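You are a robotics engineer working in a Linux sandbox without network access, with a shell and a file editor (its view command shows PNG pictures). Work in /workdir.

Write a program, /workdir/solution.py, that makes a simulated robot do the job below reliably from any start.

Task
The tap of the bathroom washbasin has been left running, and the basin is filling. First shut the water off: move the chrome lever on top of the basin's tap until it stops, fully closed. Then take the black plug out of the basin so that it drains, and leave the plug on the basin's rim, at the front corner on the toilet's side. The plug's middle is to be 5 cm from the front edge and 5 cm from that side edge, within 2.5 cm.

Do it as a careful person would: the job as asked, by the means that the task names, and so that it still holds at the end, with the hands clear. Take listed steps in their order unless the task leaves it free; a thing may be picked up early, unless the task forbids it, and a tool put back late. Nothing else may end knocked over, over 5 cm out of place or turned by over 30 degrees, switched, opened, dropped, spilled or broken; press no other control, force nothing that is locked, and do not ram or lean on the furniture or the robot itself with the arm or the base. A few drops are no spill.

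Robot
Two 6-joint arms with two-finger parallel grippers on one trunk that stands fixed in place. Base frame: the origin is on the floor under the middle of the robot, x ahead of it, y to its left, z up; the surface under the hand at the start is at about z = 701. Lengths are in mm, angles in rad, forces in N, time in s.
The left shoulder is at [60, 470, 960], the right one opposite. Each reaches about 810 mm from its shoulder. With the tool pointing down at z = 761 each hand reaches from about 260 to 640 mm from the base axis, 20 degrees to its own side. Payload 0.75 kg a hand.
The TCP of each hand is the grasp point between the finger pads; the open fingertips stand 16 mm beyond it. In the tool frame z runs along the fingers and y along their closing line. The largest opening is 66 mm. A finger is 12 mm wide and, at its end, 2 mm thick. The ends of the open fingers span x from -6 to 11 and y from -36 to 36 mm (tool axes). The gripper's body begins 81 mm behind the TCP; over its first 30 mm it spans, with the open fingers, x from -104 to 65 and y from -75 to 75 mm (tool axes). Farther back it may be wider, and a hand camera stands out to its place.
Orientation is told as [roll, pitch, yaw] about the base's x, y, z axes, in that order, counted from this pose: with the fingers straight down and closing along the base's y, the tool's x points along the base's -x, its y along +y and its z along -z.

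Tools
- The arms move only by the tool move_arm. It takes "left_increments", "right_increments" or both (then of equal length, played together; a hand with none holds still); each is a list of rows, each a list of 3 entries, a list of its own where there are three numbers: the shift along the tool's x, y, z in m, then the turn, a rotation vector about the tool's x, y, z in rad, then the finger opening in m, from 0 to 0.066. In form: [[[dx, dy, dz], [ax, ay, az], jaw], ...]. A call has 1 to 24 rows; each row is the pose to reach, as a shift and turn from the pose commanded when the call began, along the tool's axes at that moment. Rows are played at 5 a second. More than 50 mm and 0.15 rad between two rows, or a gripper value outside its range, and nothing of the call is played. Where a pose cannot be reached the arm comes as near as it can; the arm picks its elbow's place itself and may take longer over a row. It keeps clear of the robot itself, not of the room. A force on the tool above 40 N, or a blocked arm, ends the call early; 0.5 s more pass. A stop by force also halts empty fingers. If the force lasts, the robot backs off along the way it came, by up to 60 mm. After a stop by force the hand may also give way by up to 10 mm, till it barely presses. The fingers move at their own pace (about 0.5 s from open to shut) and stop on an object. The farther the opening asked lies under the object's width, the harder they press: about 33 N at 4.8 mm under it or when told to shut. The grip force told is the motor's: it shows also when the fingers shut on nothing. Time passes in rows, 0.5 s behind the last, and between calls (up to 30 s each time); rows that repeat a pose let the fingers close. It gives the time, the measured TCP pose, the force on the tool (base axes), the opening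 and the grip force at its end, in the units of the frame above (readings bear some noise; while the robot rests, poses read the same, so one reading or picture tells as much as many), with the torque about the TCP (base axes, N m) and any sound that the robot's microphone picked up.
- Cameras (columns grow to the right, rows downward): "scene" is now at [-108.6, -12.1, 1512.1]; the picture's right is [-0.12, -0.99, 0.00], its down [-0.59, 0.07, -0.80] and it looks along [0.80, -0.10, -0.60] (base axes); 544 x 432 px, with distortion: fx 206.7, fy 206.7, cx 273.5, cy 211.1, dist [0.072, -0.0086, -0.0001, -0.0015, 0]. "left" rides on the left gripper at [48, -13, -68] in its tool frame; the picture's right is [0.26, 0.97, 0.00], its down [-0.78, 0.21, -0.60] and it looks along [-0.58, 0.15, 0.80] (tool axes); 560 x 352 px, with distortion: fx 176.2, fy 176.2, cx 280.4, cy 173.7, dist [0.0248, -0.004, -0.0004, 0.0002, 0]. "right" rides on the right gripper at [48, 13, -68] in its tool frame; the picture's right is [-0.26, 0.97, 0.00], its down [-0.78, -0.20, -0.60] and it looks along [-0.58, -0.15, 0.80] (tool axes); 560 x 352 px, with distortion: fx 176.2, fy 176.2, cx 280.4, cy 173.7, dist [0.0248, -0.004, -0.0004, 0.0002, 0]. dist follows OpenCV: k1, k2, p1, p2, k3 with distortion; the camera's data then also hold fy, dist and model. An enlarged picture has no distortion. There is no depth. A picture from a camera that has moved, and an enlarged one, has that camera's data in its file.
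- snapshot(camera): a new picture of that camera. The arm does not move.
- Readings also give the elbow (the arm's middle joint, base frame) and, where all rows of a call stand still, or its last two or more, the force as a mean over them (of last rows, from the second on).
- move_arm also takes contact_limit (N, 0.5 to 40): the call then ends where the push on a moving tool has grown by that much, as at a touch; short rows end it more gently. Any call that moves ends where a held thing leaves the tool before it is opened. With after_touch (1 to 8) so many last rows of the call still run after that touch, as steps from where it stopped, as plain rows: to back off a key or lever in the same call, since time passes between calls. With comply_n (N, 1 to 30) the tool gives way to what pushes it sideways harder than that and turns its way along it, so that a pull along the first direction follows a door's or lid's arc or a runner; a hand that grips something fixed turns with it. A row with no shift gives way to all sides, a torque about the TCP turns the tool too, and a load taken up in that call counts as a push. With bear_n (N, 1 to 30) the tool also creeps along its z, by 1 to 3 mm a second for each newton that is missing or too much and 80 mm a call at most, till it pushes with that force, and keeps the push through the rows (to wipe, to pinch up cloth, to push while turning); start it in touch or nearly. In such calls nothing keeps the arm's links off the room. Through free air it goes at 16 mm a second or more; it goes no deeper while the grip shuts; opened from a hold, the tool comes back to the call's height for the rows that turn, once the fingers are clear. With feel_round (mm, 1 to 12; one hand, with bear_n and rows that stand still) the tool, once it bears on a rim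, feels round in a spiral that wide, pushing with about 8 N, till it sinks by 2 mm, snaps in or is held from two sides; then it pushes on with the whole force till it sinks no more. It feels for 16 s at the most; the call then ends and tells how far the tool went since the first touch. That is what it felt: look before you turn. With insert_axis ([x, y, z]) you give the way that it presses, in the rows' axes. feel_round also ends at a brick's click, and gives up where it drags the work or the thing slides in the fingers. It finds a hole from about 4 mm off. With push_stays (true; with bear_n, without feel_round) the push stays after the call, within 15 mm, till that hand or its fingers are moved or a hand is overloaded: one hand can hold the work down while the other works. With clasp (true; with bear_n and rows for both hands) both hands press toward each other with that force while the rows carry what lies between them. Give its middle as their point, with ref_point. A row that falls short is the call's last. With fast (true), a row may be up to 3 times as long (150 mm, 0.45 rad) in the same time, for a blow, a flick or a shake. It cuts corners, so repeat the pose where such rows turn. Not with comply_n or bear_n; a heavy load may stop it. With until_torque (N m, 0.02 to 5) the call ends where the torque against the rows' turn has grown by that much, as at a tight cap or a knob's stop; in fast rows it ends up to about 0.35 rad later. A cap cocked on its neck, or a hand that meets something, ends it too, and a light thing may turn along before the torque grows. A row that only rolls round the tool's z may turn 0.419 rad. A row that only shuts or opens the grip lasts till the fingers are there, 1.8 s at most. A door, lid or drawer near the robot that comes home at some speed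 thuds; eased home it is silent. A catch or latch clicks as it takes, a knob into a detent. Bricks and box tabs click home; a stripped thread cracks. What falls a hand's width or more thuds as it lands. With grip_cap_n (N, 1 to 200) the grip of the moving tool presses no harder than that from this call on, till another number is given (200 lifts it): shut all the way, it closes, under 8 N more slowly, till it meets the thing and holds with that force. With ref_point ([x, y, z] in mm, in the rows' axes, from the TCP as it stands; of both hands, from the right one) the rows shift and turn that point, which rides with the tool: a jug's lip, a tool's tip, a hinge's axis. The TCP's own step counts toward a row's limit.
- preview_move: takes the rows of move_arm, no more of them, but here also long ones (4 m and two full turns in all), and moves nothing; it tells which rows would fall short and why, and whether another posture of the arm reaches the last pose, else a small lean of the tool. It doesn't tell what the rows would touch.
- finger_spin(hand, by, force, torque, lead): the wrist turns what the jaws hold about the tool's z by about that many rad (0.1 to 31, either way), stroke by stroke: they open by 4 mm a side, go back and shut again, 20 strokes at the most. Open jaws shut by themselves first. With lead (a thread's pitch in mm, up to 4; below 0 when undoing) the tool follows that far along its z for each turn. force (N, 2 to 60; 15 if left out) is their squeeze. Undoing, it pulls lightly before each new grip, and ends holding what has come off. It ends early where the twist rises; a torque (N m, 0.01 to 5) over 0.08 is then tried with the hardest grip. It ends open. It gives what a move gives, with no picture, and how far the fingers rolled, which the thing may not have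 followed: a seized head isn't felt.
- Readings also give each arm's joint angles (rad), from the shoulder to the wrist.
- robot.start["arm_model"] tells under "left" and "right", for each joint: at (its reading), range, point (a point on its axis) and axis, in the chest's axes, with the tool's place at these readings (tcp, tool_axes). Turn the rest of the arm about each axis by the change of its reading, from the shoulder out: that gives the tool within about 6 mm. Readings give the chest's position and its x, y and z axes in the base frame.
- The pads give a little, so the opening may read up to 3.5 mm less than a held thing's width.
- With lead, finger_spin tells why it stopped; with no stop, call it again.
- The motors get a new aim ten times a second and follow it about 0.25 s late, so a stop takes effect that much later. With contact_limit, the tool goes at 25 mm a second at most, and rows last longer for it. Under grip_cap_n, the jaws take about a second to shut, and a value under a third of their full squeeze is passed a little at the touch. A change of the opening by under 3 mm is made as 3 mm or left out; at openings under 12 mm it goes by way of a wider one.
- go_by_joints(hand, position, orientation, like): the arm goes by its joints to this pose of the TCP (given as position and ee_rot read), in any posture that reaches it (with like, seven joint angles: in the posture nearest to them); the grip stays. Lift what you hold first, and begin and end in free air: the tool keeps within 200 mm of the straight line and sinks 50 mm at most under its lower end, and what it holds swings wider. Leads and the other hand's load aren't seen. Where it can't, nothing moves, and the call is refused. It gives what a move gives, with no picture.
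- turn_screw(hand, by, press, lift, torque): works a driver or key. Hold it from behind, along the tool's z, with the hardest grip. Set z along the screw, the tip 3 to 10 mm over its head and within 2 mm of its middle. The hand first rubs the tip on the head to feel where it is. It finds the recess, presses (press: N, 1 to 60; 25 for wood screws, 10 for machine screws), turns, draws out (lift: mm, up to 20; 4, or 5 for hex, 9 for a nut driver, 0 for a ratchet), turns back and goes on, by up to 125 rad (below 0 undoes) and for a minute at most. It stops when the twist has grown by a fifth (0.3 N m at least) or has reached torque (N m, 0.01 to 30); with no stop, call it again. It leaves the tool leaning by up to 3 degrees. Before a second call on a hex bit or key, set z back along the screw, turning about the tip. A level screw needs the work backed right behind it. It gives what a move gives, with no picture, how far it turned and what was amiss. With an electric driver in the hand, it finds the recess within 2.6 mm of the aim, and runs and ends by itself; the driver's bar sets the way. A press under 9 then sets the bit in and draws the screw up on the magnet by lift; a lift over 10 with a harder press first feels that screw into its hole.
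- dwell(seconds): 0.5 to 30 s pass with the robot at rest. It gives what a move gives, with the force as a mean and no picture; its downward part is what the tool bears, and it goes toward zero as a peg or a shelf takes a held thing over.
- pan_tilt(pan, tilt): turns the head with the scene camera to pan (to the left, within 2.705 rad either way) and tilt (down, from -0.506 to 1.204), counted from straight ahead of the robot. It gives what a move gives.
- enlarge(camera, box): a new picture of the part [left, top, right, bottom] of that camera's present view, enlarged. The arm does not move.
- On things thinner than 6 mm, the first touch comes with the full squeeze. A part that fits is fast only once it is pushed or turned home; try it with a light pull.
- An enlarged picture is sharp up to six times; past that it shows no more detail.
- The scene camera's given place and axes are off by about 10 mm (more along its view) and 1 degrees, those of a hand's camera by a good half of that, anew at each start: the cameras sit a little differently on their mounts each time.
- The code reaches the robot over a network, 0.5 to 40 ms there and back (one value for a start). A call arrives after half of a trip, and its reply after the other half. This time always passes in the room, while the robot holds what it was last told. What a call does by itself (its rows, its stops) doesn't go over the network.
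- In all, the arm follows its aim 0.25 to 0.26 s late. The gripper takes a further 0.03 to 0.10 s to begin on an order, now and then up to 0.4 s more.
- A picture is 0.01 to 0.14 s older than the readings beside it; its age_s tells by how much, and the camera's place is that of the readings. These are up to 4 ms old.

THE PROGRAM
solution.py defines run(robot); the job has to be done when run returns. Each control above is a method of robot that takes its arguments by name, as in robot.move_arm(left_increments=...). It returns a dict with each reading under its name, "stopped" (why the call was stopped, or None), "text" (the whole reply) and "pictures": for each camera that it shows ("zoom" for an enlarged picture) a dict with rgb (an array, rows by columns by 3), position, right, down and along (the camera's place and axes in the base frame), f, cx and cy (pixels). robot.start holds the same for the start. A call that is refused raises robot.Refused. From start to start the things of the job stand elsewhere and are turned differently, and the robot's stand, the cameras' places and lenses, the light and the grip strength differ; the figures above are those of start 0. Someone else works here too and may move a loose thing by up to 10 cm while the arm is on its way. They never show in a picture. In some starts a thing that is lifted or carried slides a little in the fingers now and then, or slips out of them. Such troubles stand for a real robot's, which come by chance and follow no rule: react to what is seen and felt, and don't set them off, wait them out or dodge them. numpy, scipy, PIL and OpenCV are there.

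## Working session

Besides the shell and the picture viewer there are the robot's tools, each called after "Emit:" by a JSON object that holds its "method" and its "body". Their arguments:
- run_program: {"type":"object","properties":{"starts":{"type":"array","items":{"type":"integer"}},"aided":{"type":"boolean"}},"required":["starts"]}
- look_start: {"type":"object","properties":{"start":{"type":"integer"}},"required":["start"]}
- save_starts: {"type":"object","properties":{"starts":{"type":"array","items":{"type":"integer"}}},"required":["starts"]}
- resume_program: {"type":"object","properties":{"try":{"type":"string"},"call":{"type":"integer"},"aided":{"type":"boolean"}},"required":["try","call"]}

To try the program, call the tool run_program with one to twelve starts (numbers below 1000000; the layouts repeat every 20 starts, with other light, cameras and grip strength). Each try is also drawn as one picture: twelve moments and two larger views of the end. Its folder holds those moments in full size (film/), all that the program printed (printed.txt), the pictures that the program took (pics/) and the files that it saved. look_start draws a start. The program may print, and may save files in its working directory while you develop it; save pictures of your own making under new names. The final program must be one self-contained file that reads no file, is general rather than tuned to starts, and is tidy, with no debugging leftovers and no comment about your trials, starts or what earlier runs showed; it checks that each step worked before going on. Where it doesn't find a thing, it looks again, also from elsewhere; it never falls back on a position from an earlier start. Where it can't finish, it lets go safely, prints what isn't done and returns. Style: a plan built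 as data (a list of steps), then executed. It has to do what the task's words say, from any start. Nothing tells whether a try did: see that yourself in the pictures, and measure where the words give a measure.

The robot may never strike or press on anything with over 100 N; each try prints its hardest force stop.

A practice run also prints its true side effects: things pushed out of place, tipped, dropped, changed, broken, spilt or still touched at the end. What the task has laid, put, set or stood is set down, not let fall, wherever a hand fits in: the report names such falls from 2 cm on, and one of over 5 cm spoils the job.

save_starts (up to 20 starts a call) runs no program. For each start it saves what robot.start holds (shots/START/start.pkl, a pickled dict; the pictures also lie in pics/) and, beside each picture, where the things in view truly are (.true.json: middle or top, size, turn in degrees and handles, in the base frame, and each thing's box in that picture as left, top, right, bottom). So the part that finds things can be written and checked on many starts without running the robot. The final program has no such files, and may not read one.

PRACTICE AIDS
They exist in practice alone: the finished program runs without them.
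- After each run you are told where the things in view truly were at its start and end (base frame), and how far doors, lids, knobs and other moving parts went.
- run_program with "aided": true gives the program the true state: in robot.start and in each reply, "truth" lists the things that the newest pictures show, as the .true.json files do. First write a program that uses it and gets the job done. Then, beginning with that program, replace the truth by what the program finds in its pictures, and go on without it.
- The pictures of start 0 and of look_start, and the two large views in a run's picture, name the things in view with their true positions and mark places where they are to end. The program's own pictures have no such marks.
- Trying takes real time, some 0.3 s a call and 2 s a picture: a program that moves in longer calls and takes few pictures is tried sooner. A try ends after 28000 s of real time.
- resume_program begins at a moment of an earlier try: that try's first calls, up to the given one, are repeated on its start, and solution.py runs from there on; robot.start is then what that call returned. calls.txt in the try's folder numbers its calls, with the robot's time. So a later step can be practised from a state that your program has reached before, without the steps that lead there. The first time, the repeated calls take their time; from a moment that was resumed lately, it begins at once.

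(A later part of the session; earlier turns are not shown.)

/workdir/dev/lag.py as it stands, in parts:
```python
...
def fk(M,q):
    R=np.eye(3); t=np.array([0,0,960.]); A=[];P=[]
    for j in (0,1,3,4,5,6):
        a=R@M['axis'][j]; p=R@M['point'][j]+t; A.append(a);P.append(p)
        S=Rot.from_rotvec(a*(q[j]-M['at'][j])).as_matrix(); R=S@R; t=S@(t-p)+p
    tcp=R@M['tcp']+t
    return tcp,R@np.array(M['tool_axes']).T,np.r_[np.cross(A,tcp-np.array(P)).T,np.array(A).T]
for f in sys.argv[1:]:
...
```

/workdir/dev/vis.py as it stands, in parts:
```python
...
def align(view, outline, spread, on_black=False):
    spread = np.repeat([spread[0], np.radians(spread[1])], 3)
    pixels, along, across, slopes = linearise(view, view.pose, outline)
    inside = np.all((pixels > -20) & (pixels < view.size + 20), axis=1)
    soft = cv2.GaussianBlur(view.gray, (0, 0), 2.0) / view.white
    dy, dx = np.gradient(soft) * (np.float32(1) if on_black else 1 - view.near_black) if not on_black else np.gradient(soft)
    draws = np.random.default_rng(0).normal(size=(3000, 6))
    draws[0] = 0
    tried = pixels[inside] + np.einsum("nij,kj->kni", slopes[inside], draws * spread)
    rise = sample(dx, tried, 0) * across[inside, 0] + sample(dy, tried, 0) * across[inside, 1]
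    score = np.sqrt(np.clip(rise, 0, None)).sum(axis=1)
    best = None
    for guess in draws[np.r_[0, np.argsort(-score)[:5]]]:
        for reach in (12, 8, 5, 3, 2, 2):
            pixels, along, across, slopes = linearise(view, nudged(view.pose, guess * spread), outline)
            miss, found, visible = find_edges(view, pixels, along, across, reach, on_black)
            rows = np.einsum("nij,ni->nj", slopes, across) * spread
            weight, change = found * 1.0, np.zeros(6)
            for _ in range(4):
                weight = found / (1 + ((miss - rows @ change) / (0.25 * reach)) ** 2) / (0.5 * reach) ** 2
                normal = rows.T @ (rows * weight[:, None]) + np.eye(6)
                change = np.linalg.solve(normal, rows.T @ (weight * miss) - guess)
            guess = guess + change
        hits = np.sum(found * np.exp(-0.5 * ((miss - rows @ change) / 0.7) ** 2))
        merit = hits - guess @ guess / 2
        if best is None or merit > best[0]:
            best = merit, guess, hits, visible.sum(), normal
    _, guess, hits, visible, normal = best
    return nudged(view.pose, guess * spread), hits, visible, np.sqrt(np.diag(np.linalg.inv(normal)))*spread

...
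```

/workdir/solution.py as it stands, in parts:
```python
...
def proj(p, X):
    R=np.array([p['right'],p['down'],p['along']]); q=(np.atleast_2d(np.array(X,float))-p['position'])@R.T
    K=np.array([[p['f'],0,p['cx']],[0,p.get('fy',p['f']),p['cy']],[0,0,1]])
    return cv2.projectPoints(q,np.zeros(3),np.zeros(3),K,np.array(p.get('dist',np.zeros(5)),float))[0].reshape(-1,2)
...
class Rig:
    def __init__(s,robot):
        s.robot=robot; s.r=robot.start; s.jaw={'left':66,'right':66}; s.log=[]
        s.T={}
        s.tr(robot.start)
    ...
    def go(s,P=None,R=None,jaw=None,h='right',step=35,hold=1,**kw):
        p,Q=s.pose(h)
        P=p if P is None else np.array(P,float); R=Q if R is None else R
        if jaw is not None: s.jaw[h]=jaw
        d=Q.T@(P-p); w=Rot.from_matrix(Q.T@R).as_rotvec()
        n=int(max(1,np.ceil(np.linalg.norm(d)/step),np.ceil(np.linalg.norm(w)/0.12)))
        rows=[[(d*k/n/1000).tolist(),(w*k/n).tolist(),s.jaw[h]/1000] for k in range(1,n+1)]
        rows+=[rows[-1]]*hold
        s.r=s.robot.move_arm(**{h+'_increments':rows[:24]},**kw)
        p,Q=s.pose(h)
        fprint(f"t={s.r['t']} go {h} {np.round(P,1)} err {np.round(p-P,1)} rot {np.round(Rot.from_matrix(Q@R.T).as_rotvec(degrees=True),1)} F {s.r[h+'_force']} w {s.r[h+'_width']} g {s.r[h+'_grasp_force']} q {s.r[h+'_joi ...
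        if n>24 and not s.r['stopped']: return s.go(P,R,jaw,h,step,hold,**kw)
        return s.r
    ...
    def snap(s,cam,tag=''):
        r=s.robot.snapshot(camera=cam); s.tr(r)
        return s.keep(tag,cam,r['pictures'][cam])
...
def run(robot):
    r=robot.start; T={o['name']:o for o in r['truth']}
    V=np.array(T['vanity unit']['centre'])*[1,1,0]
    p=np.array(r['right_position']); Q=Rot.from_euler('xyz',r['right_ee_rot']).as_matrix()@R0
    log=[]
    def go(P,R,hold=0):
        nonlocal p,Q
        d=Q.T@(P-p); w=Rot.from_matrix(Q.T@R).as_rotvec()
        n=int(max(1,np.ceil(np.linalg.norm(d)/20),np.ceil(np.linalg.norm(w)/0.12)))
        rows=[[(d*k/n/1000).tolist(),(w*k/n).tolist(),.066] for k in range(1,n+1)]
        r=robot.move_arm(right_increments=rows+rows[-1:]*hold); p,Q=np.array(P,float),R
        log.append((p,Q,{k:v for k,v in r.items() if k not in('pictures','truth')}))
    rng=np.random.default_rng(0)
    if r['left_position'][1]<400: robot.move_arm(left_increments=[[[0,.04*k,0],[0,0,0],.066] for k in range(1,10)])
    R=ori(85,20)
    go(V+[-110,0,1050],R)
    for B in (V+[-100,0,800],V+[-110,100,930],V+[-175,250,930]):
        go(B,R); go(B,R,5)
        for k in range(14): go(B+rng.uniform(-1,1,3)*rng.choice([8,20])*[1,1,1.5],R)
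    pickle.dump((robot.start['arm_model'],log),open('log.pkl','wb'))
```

View /workdir/pics/a.png

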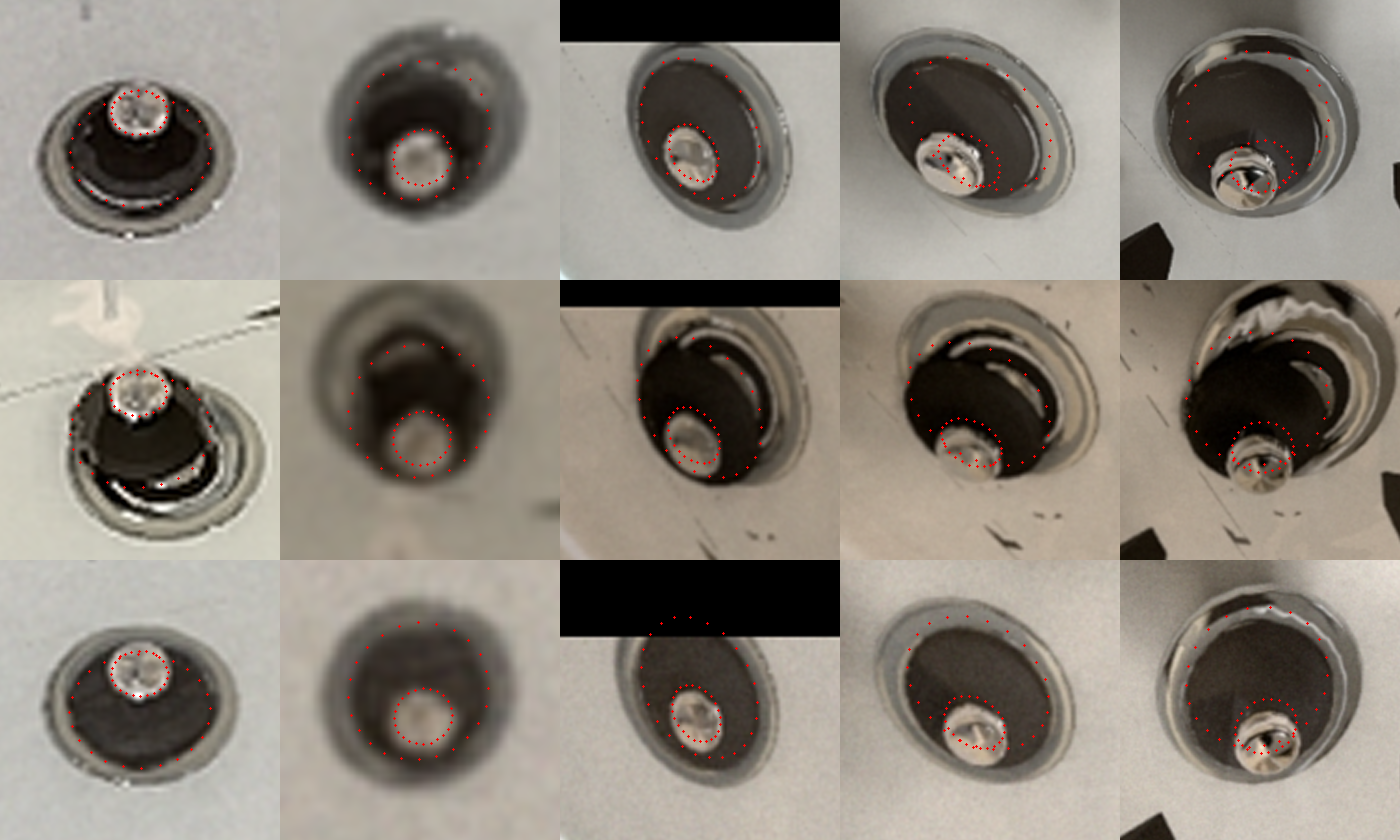

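```bash
cd /workdir; grep -h ' w 1[0-9]' runs/005_start{1,4}/out.txt | sed 's/.* w /w /; s/ q .*//' | awk 'NR%6==0' | tr '\n' ';'; cat > main.py <<'E'
"""Shut the washbasin's tap, take the plug out and leave it on the rim's front corner.

The head camera finds the basin by its rim. From then on all work is planned in the
basin's frame: the origin is the middle of the rim's top, x points to the wall, y to the
left and z up (mm). The right hand's camera fits the same rim again before each delicate
move, which takes the errors of the arm's readings out. PLAN, at the end, lists the steps.
"""
from collections import Counter, namedtuple
from itertools import product

import cv2
import numpy as np
from numpy.linalg import inv, norm
from scipy.spatial.transform import Rotation

UP = np.array([0.0, 0.0, 1.0])

# The washbasin and its tap, in the basin's frame.
RIM_HEIGHT = 840.0
RIM_HALF = np.array([219.0, 300.0, 0.0])
RIM_CORNER, RIM_BEVEL, RIM_THICKNESS = 43.5, 5.0, 24.5
BOWL_MIDDLE = np.array([-41.7, 0.0, -3.8])
BOWL_HALF = np.array([147.3, 265.6])
BOWL_SQUARENESS = (4.56, 5.3)  # exponents of its outline: front half, back half
BOWL_DEPTH = 139.0
TAP_PARTS = (  # from, to, radius: column, spout, nozzle, lever
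    ((144, 0, 0), (144, 0, 150), 25), ((144, 0, 100), (25, 0, 81), 16),
    ((38, 0, 75), (38, 0, 64), 11), ((144, 0, 160), (52, 0, 168), 12))
NOZZLE = np.array([38.0, 0.0, 55.0])
LEVER_SHUT = np.array([76.0, 0.0, 179.0])  # the TCP, with the fingertips on the shut lever

# The plug, a black disc with a chrome knob; heights count from its underside.
DISC_RADIUS, KNOB_RADIUS, KNOB_HEIGHT = 24.0, 10.0, 22.5
GOAL_INSET, GOAL_TOLERANCE = 50.0, 25.0
AIM_INSET = 45.0  # a little toward the corner, where more of the disc rests on the rim

# The hand, in the tool's frame.
JAW_OPEN, JAW_ROUND_KNOB, JAW_ON_LEVER = 66.0, 37.0, 12.0
PAD_MIDDLE = np.array([2.5, 0.0, 3.0])
HAND_SPHERES = np.array(  # x, y, z, radius
    [(x, side * y, z, r) for side in (-1, 1) for x, y, z, r in
     ((2, 46, -30, 15), (0, 48, -60, 20), (10, 60, -90, 18), (-10, 60, -90, 18),
      (18, 25, -90, 18), (-18, 25, -90, 18))]
    + [(52, 13, -72, 17), (-55, 0, -115, 18), (-90, 0, -112, 31),
       (0, 0, -125, 30), (0, 0, -160, 35), (0, 0, -200, 40)], float)


class Setback(Exception):
    """A step has not worked."""


# ---------------------------------------------------------------- geometry

def frame(position=(0, 0, 0), rotation=np.eye(3)):
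    pose = np.eye(4)
    pose[:3, :3], pose[:3, 3] = rotation, position
    return pose


def turn(vector):
    return cv2.Rodrigues(np.array(vector, float))[0]


def unit(vectors):
    return vectors / np.maximum(norm(vectors, axis=-1, keepdims=True), 1e-9)


def circle(count):
    angles = np.linspace(0, 2 * np.pi, count, endpoint=False)
    return np.column_stack([np.cos(angles), np.sin(angles), np.zeros(count)])


def shifted(pose, shift):
    return frame(pose[:3, 3] + shift, pose[:3, :3])


def nudged(pose, step):
    """The pose shifted by step[:3] and turned about its own origin by step[3:]."""
    return frame(pose[:3, 3] + step[:3], turn(step[3:]) @ pose[:3, :3])


def step_between(start, end):
    spin = Rotation.from_matrix(end[:3, :3] @ start[:3, :3].T).as_rotvec()
    return np.r_[end[:3, 3] - start[:3, 3], spin]


def subdivided(poses, stride, angle):
    """The way through these poses, without the first, in steps no longer than given."""
    way = []
    for start, end in zip(poses, poses[1:]):
        step = step_between(start, end)
        count = int(max(norm(step[:3]) / stride, norm(step[3:]) / angle)) + 1
        way += [nudged(start, step * (k + 1) / count) for k in range(count)]
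    return way


def tool_pose(position, heading, lean, point=(0, 0, 0)):
    """The tool with this point of it at the position, leaning from straight down toward
    the heading (degrees). The fingers close along a level line across the heading."""
    rotation = Rotation.from_euler("yz", [180 - lean, heading], degrees=True).as_matrix()
    return frame(np.asarray(position) - rotation @ point, rotation)


def bowl_measure(offsets):
    """1 on the bowl's edge and 0 in its middle, for offsets in units of its half sizes."""
    power = np.where(offsets[..., 0] < 0, *BOWL_SQUARENESS)
    return (abs(offsets[..., 0]) ** power + abs(offsets[..., 1]) ** power) ** (1 / power)


def on_surface(points):
    """The points of the bowl or the rim that lie straight under or over these."""
    flat = np.asarray(points, float)[..., :2]
    measure = np.minimum(bowl_measure((flat - BOWL_MIDDLE[:2]) / BOWL_HALF), 1)
    return np.concatenate([flat, BOWL_DEPTH * (measure[..., None] ** 7 - 1)], axis=-1)


def clearance(poses):
    """The least gap between the hand's body at these poses and the basin, tap or wall."""
    poses, radii = np.array(poses), HAND_SPHERES[:, 3]
    centres = HAND_SPHERES[:, :3] @ poses[:, :3, :3].transpose(0, 2, 1) + poses[:, None, :3, 3]
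    outward = unit((centres - BOWL_MIDDLE) ** 3 * np.r_[BOWL_HALF ** -4, 0] * 1e9)
    nearby = on_surface(centres + np.arange(0, 80, 4)[:, None, None, None] * outward)
    gaps = [norm(centres - nearby, axis=-1).min(axis=0) * np.sign(centres - nearby[0])[..., 2],
            RIM_HALF[0] - centres[..., 0]]
    for start, end, radius in TAP_PARTS:
        axis = np.subtract(end, start)
        share = np.clip((centres - start) @ axis / (axis @ axis), 0, 1)
        gaps.append(norm(centres - start - share[..., None] * axis, axis=-1) - radius)
    return (np.min(gaps, axis=0) - radii).min()


# ---------------------------------------------------------------- the arms

class Arm:
    """Moves one arm along straight lines, making up for the friction of its joints."""

    JOINTS = [0, 1, 3, 4, 5, 6]
    # A joint rests SAG + PLAY * (its sense of motion) behind its aim, in rad at 400 mm reach.
    SAG = np.array([0, -13, 4, 2, -5, -2]) / 1000
    PLAY = np.array([2.5, 17, 8, 2.5, 5, 3]) / 1000

    def __init__(self, robot, side):
        self.robot, self.side = robot, side
        model = robot.start["arm_model"][side]
        self.chest = frame(robot.start["chest position"], np.transpose(robot.start["chest axes"]))
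        self.zero, self.limits, self.points, self.axes = (
            np.array(model[key])[self.JOINTS] for key in ("at", "range", "point", "axis"))
        self.tool = frame(model["tcp"], Rotation.from_matrix(model["tool_axes"]).as_matrix().T)
        self.shoulder = (self.chest @ np.r_[self.points[1], 1])[:3]
        self.sense, self.trim = np.zeros(6), np.zeros(6)
        self.read(robot.start)
        self.aim, self.jaw = self.pose, JAW_OPEN

    def read(self, reply):
        rotation = Rotation.from_euler("xyz", reply[f"{self.side}_ee_rot"]).as_matrix()
        self.pose = frame(reply[f"{self.side}_position"], rotation * [-1, 1, -1])
        self.angles = np.array(reply[f"{self.side}_joint angles"])[self.JOINTS]
        self.width = reply[f"{self.side}_width"]

    def forward(self, angles):
        """The tool's pose and its Jacobian."""
        chain, points, axes = self.chest, [], []
        for point, axis, angle in zip(self.points, self.axes, angles - self.zero):
            points.append(chain[:3, :3] @ point + chain[:3, 3])
            axes.append(chain[:3, :3] @ axis)
            spin = turn(axis * angle)
            chain = chain @ frame(point - spin @ point, spin)
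        pose = chain @ self.tool
        return pose, np.hstack([np.cross(axes, pose[:3, 3] - points), axes]).T

    def inverse(self, pose, angles):
        """The joint angles for the pose near these ones; None if it is out of reach."""
        weights = np.repeat([1.0, 200.0], 3)
        for _ in range(40):
            reached, jacobian = self.forward(angles)
            miss, jacobian = step_between(reached, pose) * weights, jacobian * weights[:, None]
            if norm(miss) < 0.1:
                return angles
            change = np.linalg.solve(jacobian.T @ jacobian + 25 * np.eye(6), jacobian.T @ miss)
            angles = angles + change * min(1, 0.3 / abs(change).max())
            angles = np.clip(angles, self.limits[:, 0] + 0.12, self.limits[:, 1] - 0.12)
        return None

    def track(self, way):
        """The joint angles at each pose of a way; None if one is out of reach."""
        track = [self.angles]
        for pose in way:
            track.append(self.inverse(pose, track[-1]))
            if track[-1] is None:
                return None
        return track[1:]

    def move(self, poses, stride=30.0, free=True):
        """Go through the poses, by at most stride mm a row. Returns why it was stopped, or
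        None. After a move through free air, what it missed by corrects the next moves."""
        way = subdivided([self.pose, *poses], stride, 0.11)
        track = self.track([self.pose] + way)
        if track is None:
            raise Setback("a pose is out of the arm's reach")
        aims = [self.aim]
        for pose, before, angles in zip(way, track, track[1:]):
            self.sense = np.where(abs(angles - before) > 0.0012, np.sign(angles - before), self.sense)
            reach = norm((pose[:3, 3] - 150 * pose[:3, 2] - self.shoulder)[:2])
            lag = (self.SAG + self.PLAY * self.sense) * reach / 400
            aims.append(self.forward(angles + lag + self.trim)[0])
        stopped = self.play(subdivided(aims + aims[-1:], 48, 0.145))
        if free and not stopped:
            reached = self.inverse(self.pose, self.angles)
            miss = track[-1] - (self.angles if reached is None else reached)
            self.trim = np.clip(self.trim + 0.8 * miss, -0.05, 0.05)
        return stopped

    def grip(self, jaw):
        self.jaw = jaw
        self.play([self.aim] * 3)

    def play(self, aims):
        for first in range(0, len(aims), 24):
            batch = aims[first:first + 24]
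            steps = [step_between(np.eye(4), inv(self.aim) @ aim) for aim in batch]
            rows = [[(s[:3] / 1000).tolist(), s[3:].tolist(), self.jaw / 1000] for s in steps]
            reply = self.robot.move_arm(**{f"{self.side}_increments": rows})
            self.read(reply)
            if reply["stopped"]:
                self.aim, self.sense, self.trim = self.pose, np.zeros(6), np.zeros(6)
                return reply["stopped"]
            self.aim = batch[-1]
        return None


# ---------------------------------------------------------------- seeing

class View:
    """A picture with its camera; pose is the camera's, in the frame that is worked in."""

    def __init__(self, picture):
        self.rgb = picture["rgb"].astype(np.float32)
        self.gray = cv2.GaussianBlur(self.rgb.mean(axis=2), (0, 0), 0.7)
        self.gray /= max(np.percentile(self.gray, 85), 1)
        self.size = np.array(self.gray.shape[::-1])
        axes = np.column_stack([picture[key] for key in ("right", "down", "along")])
        self.pose = frame(picture["position"], axes)
        self.focal = np.array([picture["f"], picture.get("fy", picture["f"])])
        self.centre = np.array([picture["cx"], picture["cy"]])
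        self.dist = np.array(picture.get("dist", np.zeros(5)))
        black = cv2.morphologyEx(np.uint8(self.gray < 0.25), cv2.MORPH_OPEN, np.ones((3, 3)))
        self.near_black = np.float32(cv2.dilate(black, np.ones((7, 7))))

    def project(self, points, pose=None):
        pose = self.pose if pose is None else pose
        x, y, z = np.moveaxis((np.asarray(points) - pose[:3, 3]) @ pose[:3, :3], -1, 0)
        depth = np.maximum(z, 0.4 * np.hypot(x, y) + 1e-6)  # what lies behind falls outside
        x, y = x / depth, y / depth
        k1, k2, p1, p2, k3 = self.dist
        r2 = x * x + y * y
        radial = 1 + r2 * (k1 + r2 * (k2 + r2 * k3))
        bent = np.stack([x * radial + 2 * p1 * x * y + p2 * (r2 + 2 * x * x),
                         y * radial + p1 * (r2 + 2 * y * y) + 2 * p2 * x * y], axis=-1)
        return bent * self.focal + self.centre

    def box_round(self, points):
        """A box of the picture's own shape that holds the points, for an enlargement."""
        pixels = np.clip(self.project(points), 0, self.size)
        half = self.size * np.clip((np.ptp(pixels, axis=0) / self.size).max(), 1 / 6, 1) / 2
        middle = np.clip((pixels.min(axis=0) + pixels.max(axis=0)) / 2, half, self.size - half)
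        return np.r_[middle - half, middle + half].round().astype(int).tolist()


def sample(image, pixels, outside=np.nan):
    grid = np.float32(pixels).reshape(len(pixels), -1, 2)
    values = cv2.remap(image, grid, None, cv2.INTER_LINEAR, borderValue=(outside,) * 3)
    return values.reshape(pixels.shape[:-1] + image.shape[2:])


# An outline is a function of the camera's place. It gives points on a thing's edges, the
# edges' directions there, and the directions toward their lighter sides.

def rim_outline(eye):
    ring = circle(160)
    bowl = BOWL_MIDDLE + ring / bowl_measure(ring)[:, None] * np.r_[BOWL_HALF, 0]
    along = unit(np.roll(bowl, -1, axis=0) - np.roll(bowl, 1, axis=0))
    corners = (RIM_HALF - RIM_CORNER) * [(1, 1, 0), (-1, 1, 0), (-1, -1, 0), (1, -1, 0)]
    spine = np.concatenate([np.repeat(corners, 5, axis=0)]
                           + [np.linspace(corners[k], corners[k + 1], 40) for k in range(3)])
    outward = np.r_[circle(40)[1::2], np.repeat(circle(4)[1:], 40, axis=0)]
    edge = spine + RIM_CORNER * outward
    ahead = ((eye - edge) * outward).sum(axis=1, keepdims=True)
    edge += RIM_BEVEL * (unit(outward * eye[2] - UP * ahead) - outward)
    edge -= UP * np.where(ahead > 0, RIM_THICKNESS - RIM_BEVEL, RIM_BEVEL)
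    return np.r_[bowl, edge], np.r_[along, np.cross(UP, outward)], np.r_[np.cross(along, UP), -outward]


def finger_outline(_eye):
    points, along, light = [], [], []
    for side in (-1, 1):
        far, near = np.array([-2.6, 33 * side, 16]), np.array([7.8, 33 * side, 16])
        for start, end, outward in ((far, far + [-3.4, 0, -20], (0, -side, 0)),
                                    (near, near + [5.2, 5 * side, -20], (0, 0, 1)),
                                    (far, near, (0, -side, 0))):
            points += list(np.linspace(start, end, 12)[2:-2])
            along += [unit(end - start)] * 8
            light += [outward] * 8
    return np.array(points), np.array(along), np.array(light, float)


def drawn(view, pose, outline):
    """The outline in the picture: pixels, directions along and across it, and how the
    pixels move with the camera's pose."""
    points, along, light = outline(pose[:3, 3])
    pixels = view.project(points, pose)
    along = unit(view.project(points + along, pose) - pixels)
    across = along[:, ::-1] * [1, -1]
    across *= np.sign(((view.project(points + light, pose) - pixels) * across).sum(axis=1))[:, None]
    slopes = [(view.project(points, nudged(pose, step)) - pixels) / step.sum()
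              for step in np.diag([0.1] * 3 + [0.001] * 3)]
    return pixels, along, across, np.stack(slopes, axis=-1)


def nearest_edges(view, pixels, along, across, reach, hidden):
    """How far across each point an edge lies, whether one does, and whether it is in view."""
    offsets = np.arange(-reach - 1, reach + 1.01, 0.25)
    lines = pixels[:, None] + offsets[:, None] * across[:, None]
    profile = np.mean([sample(view.gray, lines + k * along[:, None]) for k in range(-2, 3)], axis=0)
    profile[sample(hidden, lines, 1) > 0] = np.nan
    slope = profile[:, 6:] - profile[:, :-6]
    rise, offsets = slope[:, 1:-1], offsets[4:-4]
    peaks = (rise > slope[:, :-2]) & (rise >= slope[:, 2:]) & (rise > 0.012)
    merit = np.sqrt(np.where(peaks, rise, 0)) * np.exp(-0.5 * (offsets / reach) ** 2)
    in_view = np.isfinite(rise[:, len(offsets) // 2])
    return offsets[merit.argmax(axis=1)], in_view & peaks.any(axis=1), in_view


Fit = namedtuple("Fit", "merit pose hits share")


def align(view, outline, shift, degrees, black=False):
    """The camera pose that lays the outline on the picture's edges, given about how far
    view.pose may be off. Unless the thing is black, black parts count as hiding it."""
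    spread = np.repeat([shift, np.radians(degrees)], 3)
    hidden = view.near_black * (not black)
    pixels, _, across, slopes = drawn(view, view.pose, outline)
    inside = np.all((pixels > -20) & (pixels < view.size + 20), axis=1)
    if not inside.any():
        return Fit(0, view.pose, 0, 0)
    rises = np.dstack(np.gradient(cv2.GaussianBlur(view.gray, (0, 0), 2))[::-1])
    rises *= 1 - hidden[..., None]
    noise = np.random.default_rng(0).normal(size=(2400, 6))

    def scores(guesses):
        tried = pixels[inside] + np.tensordot(guesses * spread, slopes[inside], (1, 2))
        return np.sqrt(np.maximum((sample(rises, tried, 0) * across[inside]).sum(axis=2), 0)).sum(axis=1)

    def refined(guess):
        for reach in (10, 6, 4, 3, 2, 2):
            pixels, along, across, slopes = drawn(view, nudged(view.pose, guess * spread), outline)
            miss, found, in_view = nearest_edges(view, pixels, along, across, reach, hidden)
            rows, change = np.einsum("nij,ni->nj", slopes, across) * spread, np.zeros(6)
            for _ in range(4):
                weight = found / (reach ** 2 / 4 + 4 * (miss - rows @ change) ** 2)
                change = np.linalg.solve(rows.T @ (rows * weight[:, None]) + np.eye(6),
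                                         rows.T @ (weight * miss) - guess)
            guess = guess + change
        hits = np.sum(found * np.exp(-0.5 * (miss - rows @ change) ** 2))
        return Fit(hits - guess @ guess / 2, nudged(view.pose, guess * spread),
                   hits, hits / max(in_view.sum(), 1))

    guesses = [np.zeros(6)]
    for rough in noise[np.argsort(-scores(noise))[:6]]:
        near = rough + 0.3 * noise[:300]
        guesses.append(near[scores(near).argmax()])
    return max(map(refined, guesses), key=lambda fit: fit.merit)


def search_basin(view):
    """The basin's rough pose in the base frame, by matching its rim in a view from above."""
    cell, half = 5.0, 80
    x, y = np.meshgrid(np.arange(-100, 1200, cell), np.arange(-1000, 800, cell))
    pixels = view.project(np.dstack([x, y, np.full_like(x, RIM_HEIGHT)]))
    plan = cv2.GaussianBlur(sample(view.gray, pixels, 0), (0, 0), 1.2)
    free = cv2.erode(np.float32(sample(view.near_black, pixels, 1) == 0), np.ones((5, 5)))
    rises = np.dstack(np.gradient(plan)[::-1]) * free[..., None]
    rises /= norm(rises, axis=2, keepdims=True) + 0.01
    points, _, light = rim_outline(np.array([-600, 0, 650]))
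    matches = []
    for yaw in np.radians(np.arange(-24, 25, 2)):
        spin = turn(UP * yaw)
        template = np.zeros((2 * half + 1, 2 * half + 1, 2), np.float32)
        columns, rows, _ = np.round(points @ spin.T / cell + half).astype(int).T
        template[rows, columns] = (light @ spin.T)[:, :2]
        _, score, _, (column, row) = cv2.minMaxLoc(cv2.matchTemplate(rises, template, cv2.TM_CCORR))
        matches.append((score, frame([x[0, column + half], y[row + half, 0], RIM_HEIGHT], spin)))
    return max(matches, key=lambda match: match[0])[1]


def level_grid(middle, half, cell):
    x, y = np.meshgrid(*(np.arange(-h, h + 0.01, cell) for h in half[:2]))
    return np.column_stack([x.ravel(), y.ravel(), np.zeros(x.size)]) + middle


def plug_likeness(view, feet, blur):
    """From 0 to 1: how much the picture looks like a plug standing at each of these places."""
    def shades(offsets):
        return sample(view.gray, view.project(feet[:, None] + offsets))

    def beside_knob(offsets):
        sight = unit(view.pose[:3, 3] - feet)[:, None]
        return norm(np.cross(UP * KNOB_HEIGHT - offsets, sight), axis=2) > KNOB_RADIUS + blur

    def mean(values, weights=True):
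        weights = np.isfinite(values) & weights
        return np.sum(np.nan_to_num(values) * weights, axis=1) / np.maximum(weights.sum(axis=1), 0.6 * values.shape[1])

    ring = circle(24)
    inner = ring * (DISC_RADIUS - 1 - blur) + UP * 4
    outer = ring * (DISC_RADIUS + blur) + UP * 3
    face = np.r_[inner, ring[::2] * 15 + UP * 6, ring[::3] * 9 + UP * 8]
    face_shades, open_face = shades(face), beside_knob(face)
    level = mean(face_shades, open_face)[:, None]
    dark = mean(np.clip((0.62 - face_shades) / 0.2, 0, 1), open_face)
    even = mean(np.clip(1.3 - abs(face_shades - level) / 0.2, 0, 1), open_face)
    edged = mean(np.clip((shades(outer) - face_shades[:, :24]) / 0.2, 0, 1), open_face[:, :24])
    knob = np.r_[ring[::2] * (KNOB_RADIUS - blur), ring[::4] * 4] + UP * (KNOB_HEIGHT + 2)
    shiny = mean(np.clip((shades(knob) - level) / 0.25, 0, 1))
    return dark * even * edged * shiny


def search_plug(view):
    """Where the plug stands on the basin, and how well the picture bears that out."""
    feet = on_surface(level_grid(0, RIM_HALF - 10, 3.0))
    front = feet + unit((view.pose[:3, 3] - feet) * [1, 1, 0]) * 16 + UP * 6
    feet = feet[sample(view.gray, view.project(front)) < 0.55]
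    if not len(feet):
        return 0.0, None
    rough = feet[plug_likeness(view, feet, 3.0).argmax()]
    feet = level_grid(rough, (4, 4), 0.5)
    likeness = plug_likeness(view, feet, 2.0)
    return likeness.max(), feet[likeness >= 0.95 * likeness.max()].mean(axis=0)


def stream_contrast(view):
    """How much a line straight down from the nozzle stands out from what lies behind it."""
    sideways = unit(np.cross(NOZZLE - view.pose[:3, 3], UP))
    strip = NOZZLE - np.arange(10, 95)[:, None, None] * UP + np.arange(-16, 17)[:, None] * sideways
    shades = cv2.blur(sample(view.gray, view.project(strip), 0), (1, 7))
    if np.mean(shades < 0.25) > 0.15:
        return None
    ridge = abs(shades[:, 4:-4] - (shades[:, :-8] + shades[:, 8:]) / 2)
    return np.percentile(ridge.max(axis=1), 35)


def tints(view, points):
    """The colours at these points over the rim's own, as green and blue against red; and
    whether each point is in view and lit."""
    colours = cv2.blur(view.rgb, (5, 5)) + 1
    rim = on_surface(level_grid([150, 0, 0], (25, 240), 10))
    porcelain = np.nanmedian(sample(colours, view.project(rim)), axis=0)
    seen = sample(colours, view.project(points)) / porcelain
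    return np.log(seen[:, 1:] / seen[:, :1]), seen[:, 0] > 0.4


# ---------------------------------------------------------------- the job

class Job:
    """What the robot knows so far, and the moves and looks that the steps are made of."""

    def __init__(self, robot):
        self.robot = robot
        self.arm, self.spare_arm = Arm(robot, "right"), Arm(robot, "left")
        self.basin = None  # the basin's frame in the base frame
        self.head_view = None  # the head camera's whole view, posed in the basin's frame
        self.toilet_side = None  # 1 on the left, -1 on the right
        self.mount = None  # the hand camera's true pose in the tool's frame
        self.error = np.zeros(6)  # the step from the hand's read pose to its true one
        self.grasp = None

    @property
    def hand(self):
        return nudged(inv(self.basin) @ self.arm.pose, self.error)

    def as_read(self, poses):
        return [self.basin @ nudged(pose, -self.error) for pose in poses]

    def corner(self, inset):
        return (RIM_HALF - inset) * [-1, self.toilet_side, 0]

    def go(self, *poses, stride=30.0):
        stopped = self.arm.move(self.as_read(poses), stride)
        if stopped:
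            raise Setback(stopped)

    def settle(self, pose, within=2.0):
        for _ in range(4):
            if norm(step_between(self.hand, pose)[:3] * [1, 1, 0.4]) < within:
                break
            self.go(pose, stride=15)

    def push(self, pose):
        """Move slowly toward a pose that may lie beyond a touch; how far above it the hand stays."""
        self.arm.move(self.as_read([pose]), 5.0, free=False)
        return self.hand[2, 3] - pose[2, 3]

    def touch_down(self, pose):
        """Lower the hand until something near this pose holds it up."""
        self.settle(shifted(pose, UP * 10))
        for depth in (5, 9, 13, 17, 21):
            if self.push(shifted(pose, -UP * depth)) > 4.5:
                return
        raise Setback("the hand felt nothing where it should have touched")

    def picture(self, camera, box=None):
        if box is None:
            return View(self.robot.snapshot(camera=camera)["pictures"][camera])
        return View(self.robot.enlarge(camera=camera, box=box)["pictures"]["zoom"])

    def head_close_up(self, points):
        view = self.picture("scene", self.head_view.box_round(points))
        view.pose = self.head_view.pose
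        return view

    def hand_view(self, box=None):
        view = self.picture("right", box)
        view.pose = self.hand @ self.mount
        return view

    def locate_hand(self, view, shift=5.0, degrees=2.0):
        """Correct the hand's pose by the rim in its camera's view; whether that worked."""
        fit = align(view, rim_outline, shift, degrees)
        if fit.hits < 25 or fit.share < 0.5:
            return False
        self.error = step_between(inv(self.basin) @ self.arm.pose, fit.pose @ inv(self.mount))
        view.pose = fit.pose
        return True


WHOLE_BASIN = level_grid(0, RIM_HALF + 31, 50)
LOOKOUT = tool_pose([-80, -160, 230], 80, 5)
Grasp = namedtuple("Grasp", "way_in pose lean")


def clear_spare_arm(job, _attempt):
    arm = job.spare_arm
    if arm.shoulder[1] - arm.pose[1, 3] > 130:
        arm.move([tool_pose(arm.shoulder + [210, -80, 180], 0, 0)], 40)
    if arm.shoulder[1] - arm.pose[1, 3] > 130:
        raise Setback("the left arm is still in the way")


def find_basin(job, attempt):
    if attempt:
        job.arm.move([tool_pose(job.arm.shoulder + [230, 60, 190], 0, 0)])
    job.robot.pan_tilt(pan=(-0.1, -0.4, 0.2, -0.7)[attempt], tilt=0.8)
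    whole = job.picture("scene")
    camera = whole.pose
    whole.pose = inv(search_basin(whole)) @ camera
    job.head_view = whole
    fit = align(job.head_close_up(WHOLE_BASIN), rim_outline, 12, 1.2)
    if fit.hits < 110 or fit.share < 0.5:
        raise Setback("the basin's rim is not to be seen")
    whole.pose = fit.pose
    tilted = camera @ inv(fit.pose)
    level = turn(UP * np.arctan2(tilted[1, 0], tilted[0, 0]))
    job.basin = frame(camera[:3, 3] - level @ fit.pose[:3, 3], level)


def find_toilet(job, _attempt):
    job.toilet_side = 1


def calibrate_hand(job, attempt):
    place, heading = (((-150, -30, 290), 15), ((-130, -90, 260), 50), ((-170, 20, 320), 0))[attempt]
    job.go(tool_pose(place, heading, 0))
    view = job.picture("right")
    view.pose = inv(job.arm.pose) @ view.pose
    fit = align(view, finger_outline, 6, 0.1, black=True)
    if fit.hits < 38:
        raise Setback("the hand's camera does not make out the fingertips")
    job.mount = fit.pose
    view.pose = job.hand @ job.mount
    if not job.locate_hand(view, 14, 3.5):
        raise Setback("the hand's camera does not make out the rim")


def press_lever(job, attempt):
    job.arm.jaw = JAW_OPEN
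    job.go(tool_pose([-50, 0, 265], 5, 15))
    job.locate_hand(job.hand_view())
    spot = LEVER_SHUT + ((0, 0, 0), (0, 0, 0), (8, 12, 0), (8, -12, 0))[attempt]
    shut = tool_pose(spot, 0, 45)
    above = shifted(shut, UP * 65)
    job.arm.jaw = JAW_ON_LEVER
    job.go(above)
    job.settle(shifted(shut, UP * 45), 3)
    for depth in (8, 20, 32, 44, 56):
        before = job.hand[2, 3] - spot[2]
        height = job.push(shifted(shut, -UP * depth)) - depth
        at_stop = before - height < 2 and height < 6
        if at_stop or height < -14:
            break
    job.go(shifted(job.hand, UP * 30), shifted(above, [-60, -20, 0]), LOOKOUT)
    if height < -14:
        raise Setback("the fingers went past the lever")


def check_water_off(job):
    contrast = stream_contrast(job.head_close_up(NOZZLE + circle(4) * 120))
    if contrast is None:
        raise Setback("the tap's nozzle is hidden")
    if contrast > 0.03:
        raise Setback("the water is still running")


def look_for_plug(job):
    """Where the plug stands, seen by the head or else by the hand from several places."""
    likeness, foot = search_plug(job.head_close_up(WHOLE_BASIN))
    for lookout in (LOOKOUT, tool_pose([-90, -40, 160], 85, 0), tool_pose([-150, 0, 290], 15, 0)):
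        if likeness > 0.4:
            return foot
        job.go(lookout)
        view = job.hand_view()
        job.locate_hand(view)
        likeness, foot = search_plug(view)
    if likeness <= 0.4:
        raise Setback("the plug is not to be seen")
    return foot


def plan_grasp(job, foot):
    """The hold on the knob, and the way down to it, that keep the hand best off the basin."""
    options = []
    for heading, lean, sidestep in product(range(0, 166, 15), (20, 30), (0, 30, 60, 100)):
        pose = tool_pose(foot + UP * KNOB_HEIGHT, heading, lean, PAD_MIDDLE)
        hover = shifted(pose, UP * 42)
        aside = shifted(hover, [-sidestep, 0, 15])
        way_in = [shifted(aside, UP * max(70 - aside[2, 3], 0)), aside, hover]
        gap = clearance(subdivided(way_in + [pose], 20, 1))
        cost = abs(heading - 75) / 15 + (lean - 20) / 5 + sidestep / 30 - min(gap, 22)
        options.append((cost, gap, Grasp(way_in, pose, lean)))
    for _, gap, grasp in sorted(options, key=lambda option: option[0]):
        if gap > 0 and job.arm.track(job.as_read(grasp.way_in + [shifted(grasp.pose, -UP * 25)])):
            return grasp
    raise Setback("the hand has no room at the plug")


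def take_plug(job, _attempt):
    withdraw(job)
    foot = look_for_plug(job)
    for _ in range(4):
        grasp = plan_grasp(job, foot)
        job.go(shifted(grasp.way_in[0], UP * 60), grasp.way_in[0])
        job.locate_hand(job.hand_view())
        job.grasp = grasp
        job.go(*grasp.way_in[1:], stride=22)
        likeness, seen = search_plug(job.hand_view())
        if likeness <= 0.35:
            raise Setback("the plug is no longer where it was")
        moved, foot = (seen - foot) * [1, 1, 0], seen
        if norm(moved) < 12:
            break
        leave_plug(job)
    else:
        raise Setback("the plug does not stay in its place")
    job.arm.jaw = JAW_ROUND_KNOB
    job.settle(shifted(grasp.pose, moved + UP * 28))
    job.touch_down(shifted(grasp.pose, moved))
    job.push(shifted(job.hand, UP * 2))
    job.arm.grip(0)
    check_plug_held(job)
    job.go(grasp.way_in[-1], stride=10)


def check_plug_held(job):
    if not -6 < job.arm.width - 2 * KNOB_RADIUS < 4:
        raise Setback("the fingers do not hold the plug's knob")


def set_plug_down(job, _attempt):
    knob = job.corner(AIM_INSET) + UP * KNOB_HEIGHT
    for heading in (80, 65, 50, 30, 0):
        pose = tool_pose(knob, heading, job.grasp.lean, PAD_MIDDLE)
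        hover = shifted(pose, UP * 25)
        if job.arm.track(job.as_read([shifted(pose, UP * 45), pose])):
            break
    over_bowl = shifted(hover, [55, -80 * job.toilet_side, 5])
    job.go(*job.grasp.way_in[1::-1], over_bowl, hover, stride=22)
    job.grasp = Grasp([shifted(pose, UP * 45)], pose, job.grasp.lean)
    check_plug_held(job)
    job.locate_hand(job.hand_view())
    job.touch_down(pose)
    check_plug_held(job)
    job.push(job.hand)
    withdraw(job)


def leave_plug(job):
    """Open the hand and take it back out by the way that it came."""
    if job.arm.jaw < JAW_ROUND_KNOB:
        job.arm.grip(JAW_ROUND_KNOB)
    job.go(shifted(job.hand, UP * max(job.grasp.way_in[-1][2, 3] - job.hand[2, 3], 0)), stride=12)
    job.arm.jaw = JAW_OPEN
    way_out = [pose for pose in job.grasp.way_in[-2::-1] if pose[2, 3] > job.hand[2, 3]]
    if way_out:
        job.go(*way_out)
    job.grasp = None


def withdraw(job):
    if job.grasp:
        leave_plug(job)
    if norm(step_between(job.hand, LOOKOUT)[:3]) > 30:
        job.go(LOOKOUT)


def check_plug_placed(job):
    miss = norm(look_for_plug(job) - job.corner(GOAL_INSET))
    if miss > GOAL_TOLERANCE - 8:
        raise Setback(f"the plug stands {miss:.0f} mm from its place")


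def let_drain(job, _attempt):
    job.robot.dwell(seconds=3)


def check_drained(job):
    floor = on_surface(level_grid(BOWL_MIDDLE, BOWL_HALF * 0.5, 5))
    tint, lit = tints(job.head_close_up(WHOLE_BASIN), floor)


Step = namedtuple("Step", "name action check tries back_to", defaults=(None, 3, None))

PLAN = [
    Step("move the left arm out of the way", clear_spare_arm),
    Step("find the washbasin", find_basin, tries=4),
    Step("find the toilet's side", find_toilet),
    Step("calibrate the hand's camera", calibrate_hand),
    Step("shut the water off", press_lever, check_water_off, tries=4),
    Step("take the plug out", take_plug, check_plug_held, tries=8),
    Step("leave the plug on the rim's corner", set_plug_down, check_plug_placed, tries=6,
         back_to="take the plug out"),
    Step("let the basin drain", let_drain, check_drained, tries=12),
]


def let_go_safely(job):
    withdraw(job)


def run(robot):
    job, attempts, names = Job(robot), Counter(), [step.name for step in PLAN]
    index, trouble = 0, None
    while index < len(PLAN) and attempts[index] < PLAN[index].tries:
        step = PLAN[index]
        attempts[index] += 1
        try:
            step.action(job, attempts[index] - 1)
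            if step.check:
                step.check(job)
            index += 1
        except (Setback, robot.Refused) as setback:
            trouble = str(setback)
            print(f"Could not {step.name}: {trouble}.")
            index = names.index(step.back_to or step.name)
    if index == len(PLAN):
        print("Done: the water is off, the basin has drained and the plug is on the rim.")
        return
    let_go_safely(job)
    print(f"Not done: {'; '.join(names[index:])} ({trouble}).")
E
cat > dev/harness.py <<'E'


# ---- practice harness
import pickle as _pk, time as _time, traceback as _tb
np.set_printoptions(linewidth=200,suppress=True,precision=1)
_DEG=np.array([1,1,1,57.3,57.3,57.3]); _S={'t':0,'T':{},'log':[]}
def _p(*a): open('out.txt','a').write('%5.1f '%_S['t']+' '.join(map(str,a))+'\n')
class _Robot:
    def __init__(s,r):
        s._r=r; s.start=r.start; s.Refused=r.Refused; s._tr(r.start)
    def _tr(s,r):
        _S['new']={o['name']:o for o in r.get('truth') or []}; _S['T'].update(_S['new'])
    def __getattr__(s,n):
        def f(**k):
            r=getattr(s._r,n)(**k); s._tr(r); _S['t']=r.get('t',_S['t'])
            if 'right_position' in r: _S['r']=r
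            if n in('snapshot','enlarge'): _S['pic']=list(r['pictures'].values())[0]
            if n=='move_arm':
                x={k:v for k,v in r.items() if not k.startswith(('left_','right_','chest','head','right joints','left joints')) and k not in ('t','text','stopped','truth','pictures')}
                if x: _p('   EXTRA',x)
            return r
        return f
def _wrap(o,name,after):
    f=o[name] if isinstance(o,dict) else getattr(o,name)
    def g(*a,**k):
        t=_time.process_time(); r=f(*a,**k); _S['cpu']='cpu %.2f'%(_time.process_time()-t); after(r,*a,**k); return r
    if isinstance(o,dict): o[name]=g
    else: setattr(o,name,g)
def _plug():
    o=_S['new'].get('plug')
    return '' if not o else 'TRUE %s tilt %s'%(np.array(o['centre'])-_S['T']['vanity unit']['centre']-[0,0,433],o['tilt'])
def _keep(kind,v,r=None): _S['log'].append(dict(kind=kind,t=_S['t'],pic=v._pic,pose=v.pose.copy(),T=dict(_S['T']),res=r))
_G=globals()
_wrap(View,'__init__',lambda r,v,p:setattr(v,'_pic',p))
_wrap(Job,'__init__',lambda r,j,*a:_S.update(job=j))
_wrap(Arm,'move',lambda r,a,poses,*x,**k:_p('move' if k.get('free',True) else 'push',a.side[0],poses[-1][:3,3],'err',step_between(poses[-1],a.pose)*_DEG,'F',_S['r'][a.side+'_force'],'w',a.width,_plug()))
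_wrap(Arm,'grip',lambda r,a,j:_p('grip',j,a.pose[:3,3],'w',a.width,_S['r']['right_grasp_force'],_plug()))
_wrap(_G,'align',lambda r,v,o,*a,**k:(_p('align',o.__name__,'hits %.0f share %.2f'%(r.hits,r.share),step_between(v.pose,r.pose)*_DEG,_S['cpu']),_keep('align '+o.__name__,v,tuple(r))))
_wrap(Job,'locate_hand',lambda r,j,*a:_p('located',r,j.error*_DEG))
_wrap(_G,'search_plug',lambda r,v,*a,**k:(_p('plug',r,_plug(),_S['cpu']),_keep('plug',v,r and tuple(r))))
_wrap(_G,'stream_contrast',lambda r,v:(_p('stream',r),_keep('stream',v,r)))
_wrap(_G,'tints',lambda r,v,p:_keep('tints',v))
_wrap(_G,'plan_grasp',lambda r,*a:_p('grasp',r.pose[:3,2]*100,r.way_in[0][:3,3],'gap %.1f'%clearance(subdivided(r.way_in+[r.pose],20,1)),_S['cpu']))
_run=run
def run(robot):
    try: _run(_Robot(robot))
    except Exception: _p(_tb.format_exc()); raise
    finally:
        if _S['job'].head_view: _keep('head',_S['job'].head_view)
        _pk.dump(_S['log'],open('log.pkl','wb'))
E
cat main.py dev/harness.py > solution.py; python3 -c "import solution as s, numpy as np; print(s.tool_pose([0,0,0],0,45).round(2))"
```

```text
w 18.9 g 33.4;w 18.9 g 33.1;w 18.9 g 33.5;w 12.0 g 0.1;w 19.0 g 32.9;w 19.0 g 33.1;[[-0.7  0.   0.7  0. ]
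 [ 0.   1.   0.   0. ]
 [-0.7  0.  -0.7  0. ]
 [ 0.   0.   0.   1. ]]
```

Emit:
{"method": "run_program", "body": {"starts": [0], "aided": true}}

```text
start 0: the program ran to its end; ended at 50 s after 36 calls; force stops 0; side effects: none; picture: runs/007_start0/film.png
truly, at the start (base frame, mm): bathroom basin lever middle [628.0, -180.0, 991.0], turned to 20.0 degrees (shut 0.0, open 22.0); plug middle [475.0, -183.0, 714.0], turned 92.0 degrees; vanity unit middle [497.0, -180.0, 420.0], turned -90.0 degrees; medicine cabinet right door middle [529.0, 463.0, 1524.0], turned to 0.0 degrees (shut 0.0, open 105.0)
truly, at the end (base frame, mm): bathroom basin lever middle [623.0, -180.0, 986.0], turned to -0.0 degrees (shut 0.0, open 22.0); plug middle [326.0, 75.0, 853.0], turned 81.0 degrees; vanity unit middle [497.0, -180.0, 420.0], turned -90.0 degrees; medicine cabinet right door middle [529.0, 463.0, 1524.0], turned to 0.0 degrees (shut 0.0, open 105.0)
truly, parts that move: bathroom basin lever turns from 0 (shut) to 22 (open) degrees: 20 at the start, -0 to 20 on the way, -0 at the end; medicine cabinet right door turns from 0 (shut) to 105 (open) degrees: 0 at the start, 0 to 0 on the way, 0 at the end; left vanity unit door turns from 0 (shut) to 108 (open) degrees: 0 at the start, 0 to 0 on the way, 0 at the end; right vanity unit door turns from 0 (shut) to 108 (open) degrees: 0 at the start, 0 to 0 on the way, 0 at the end
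Done: the water is off, the basin has drained and the plug is on the rim.
```

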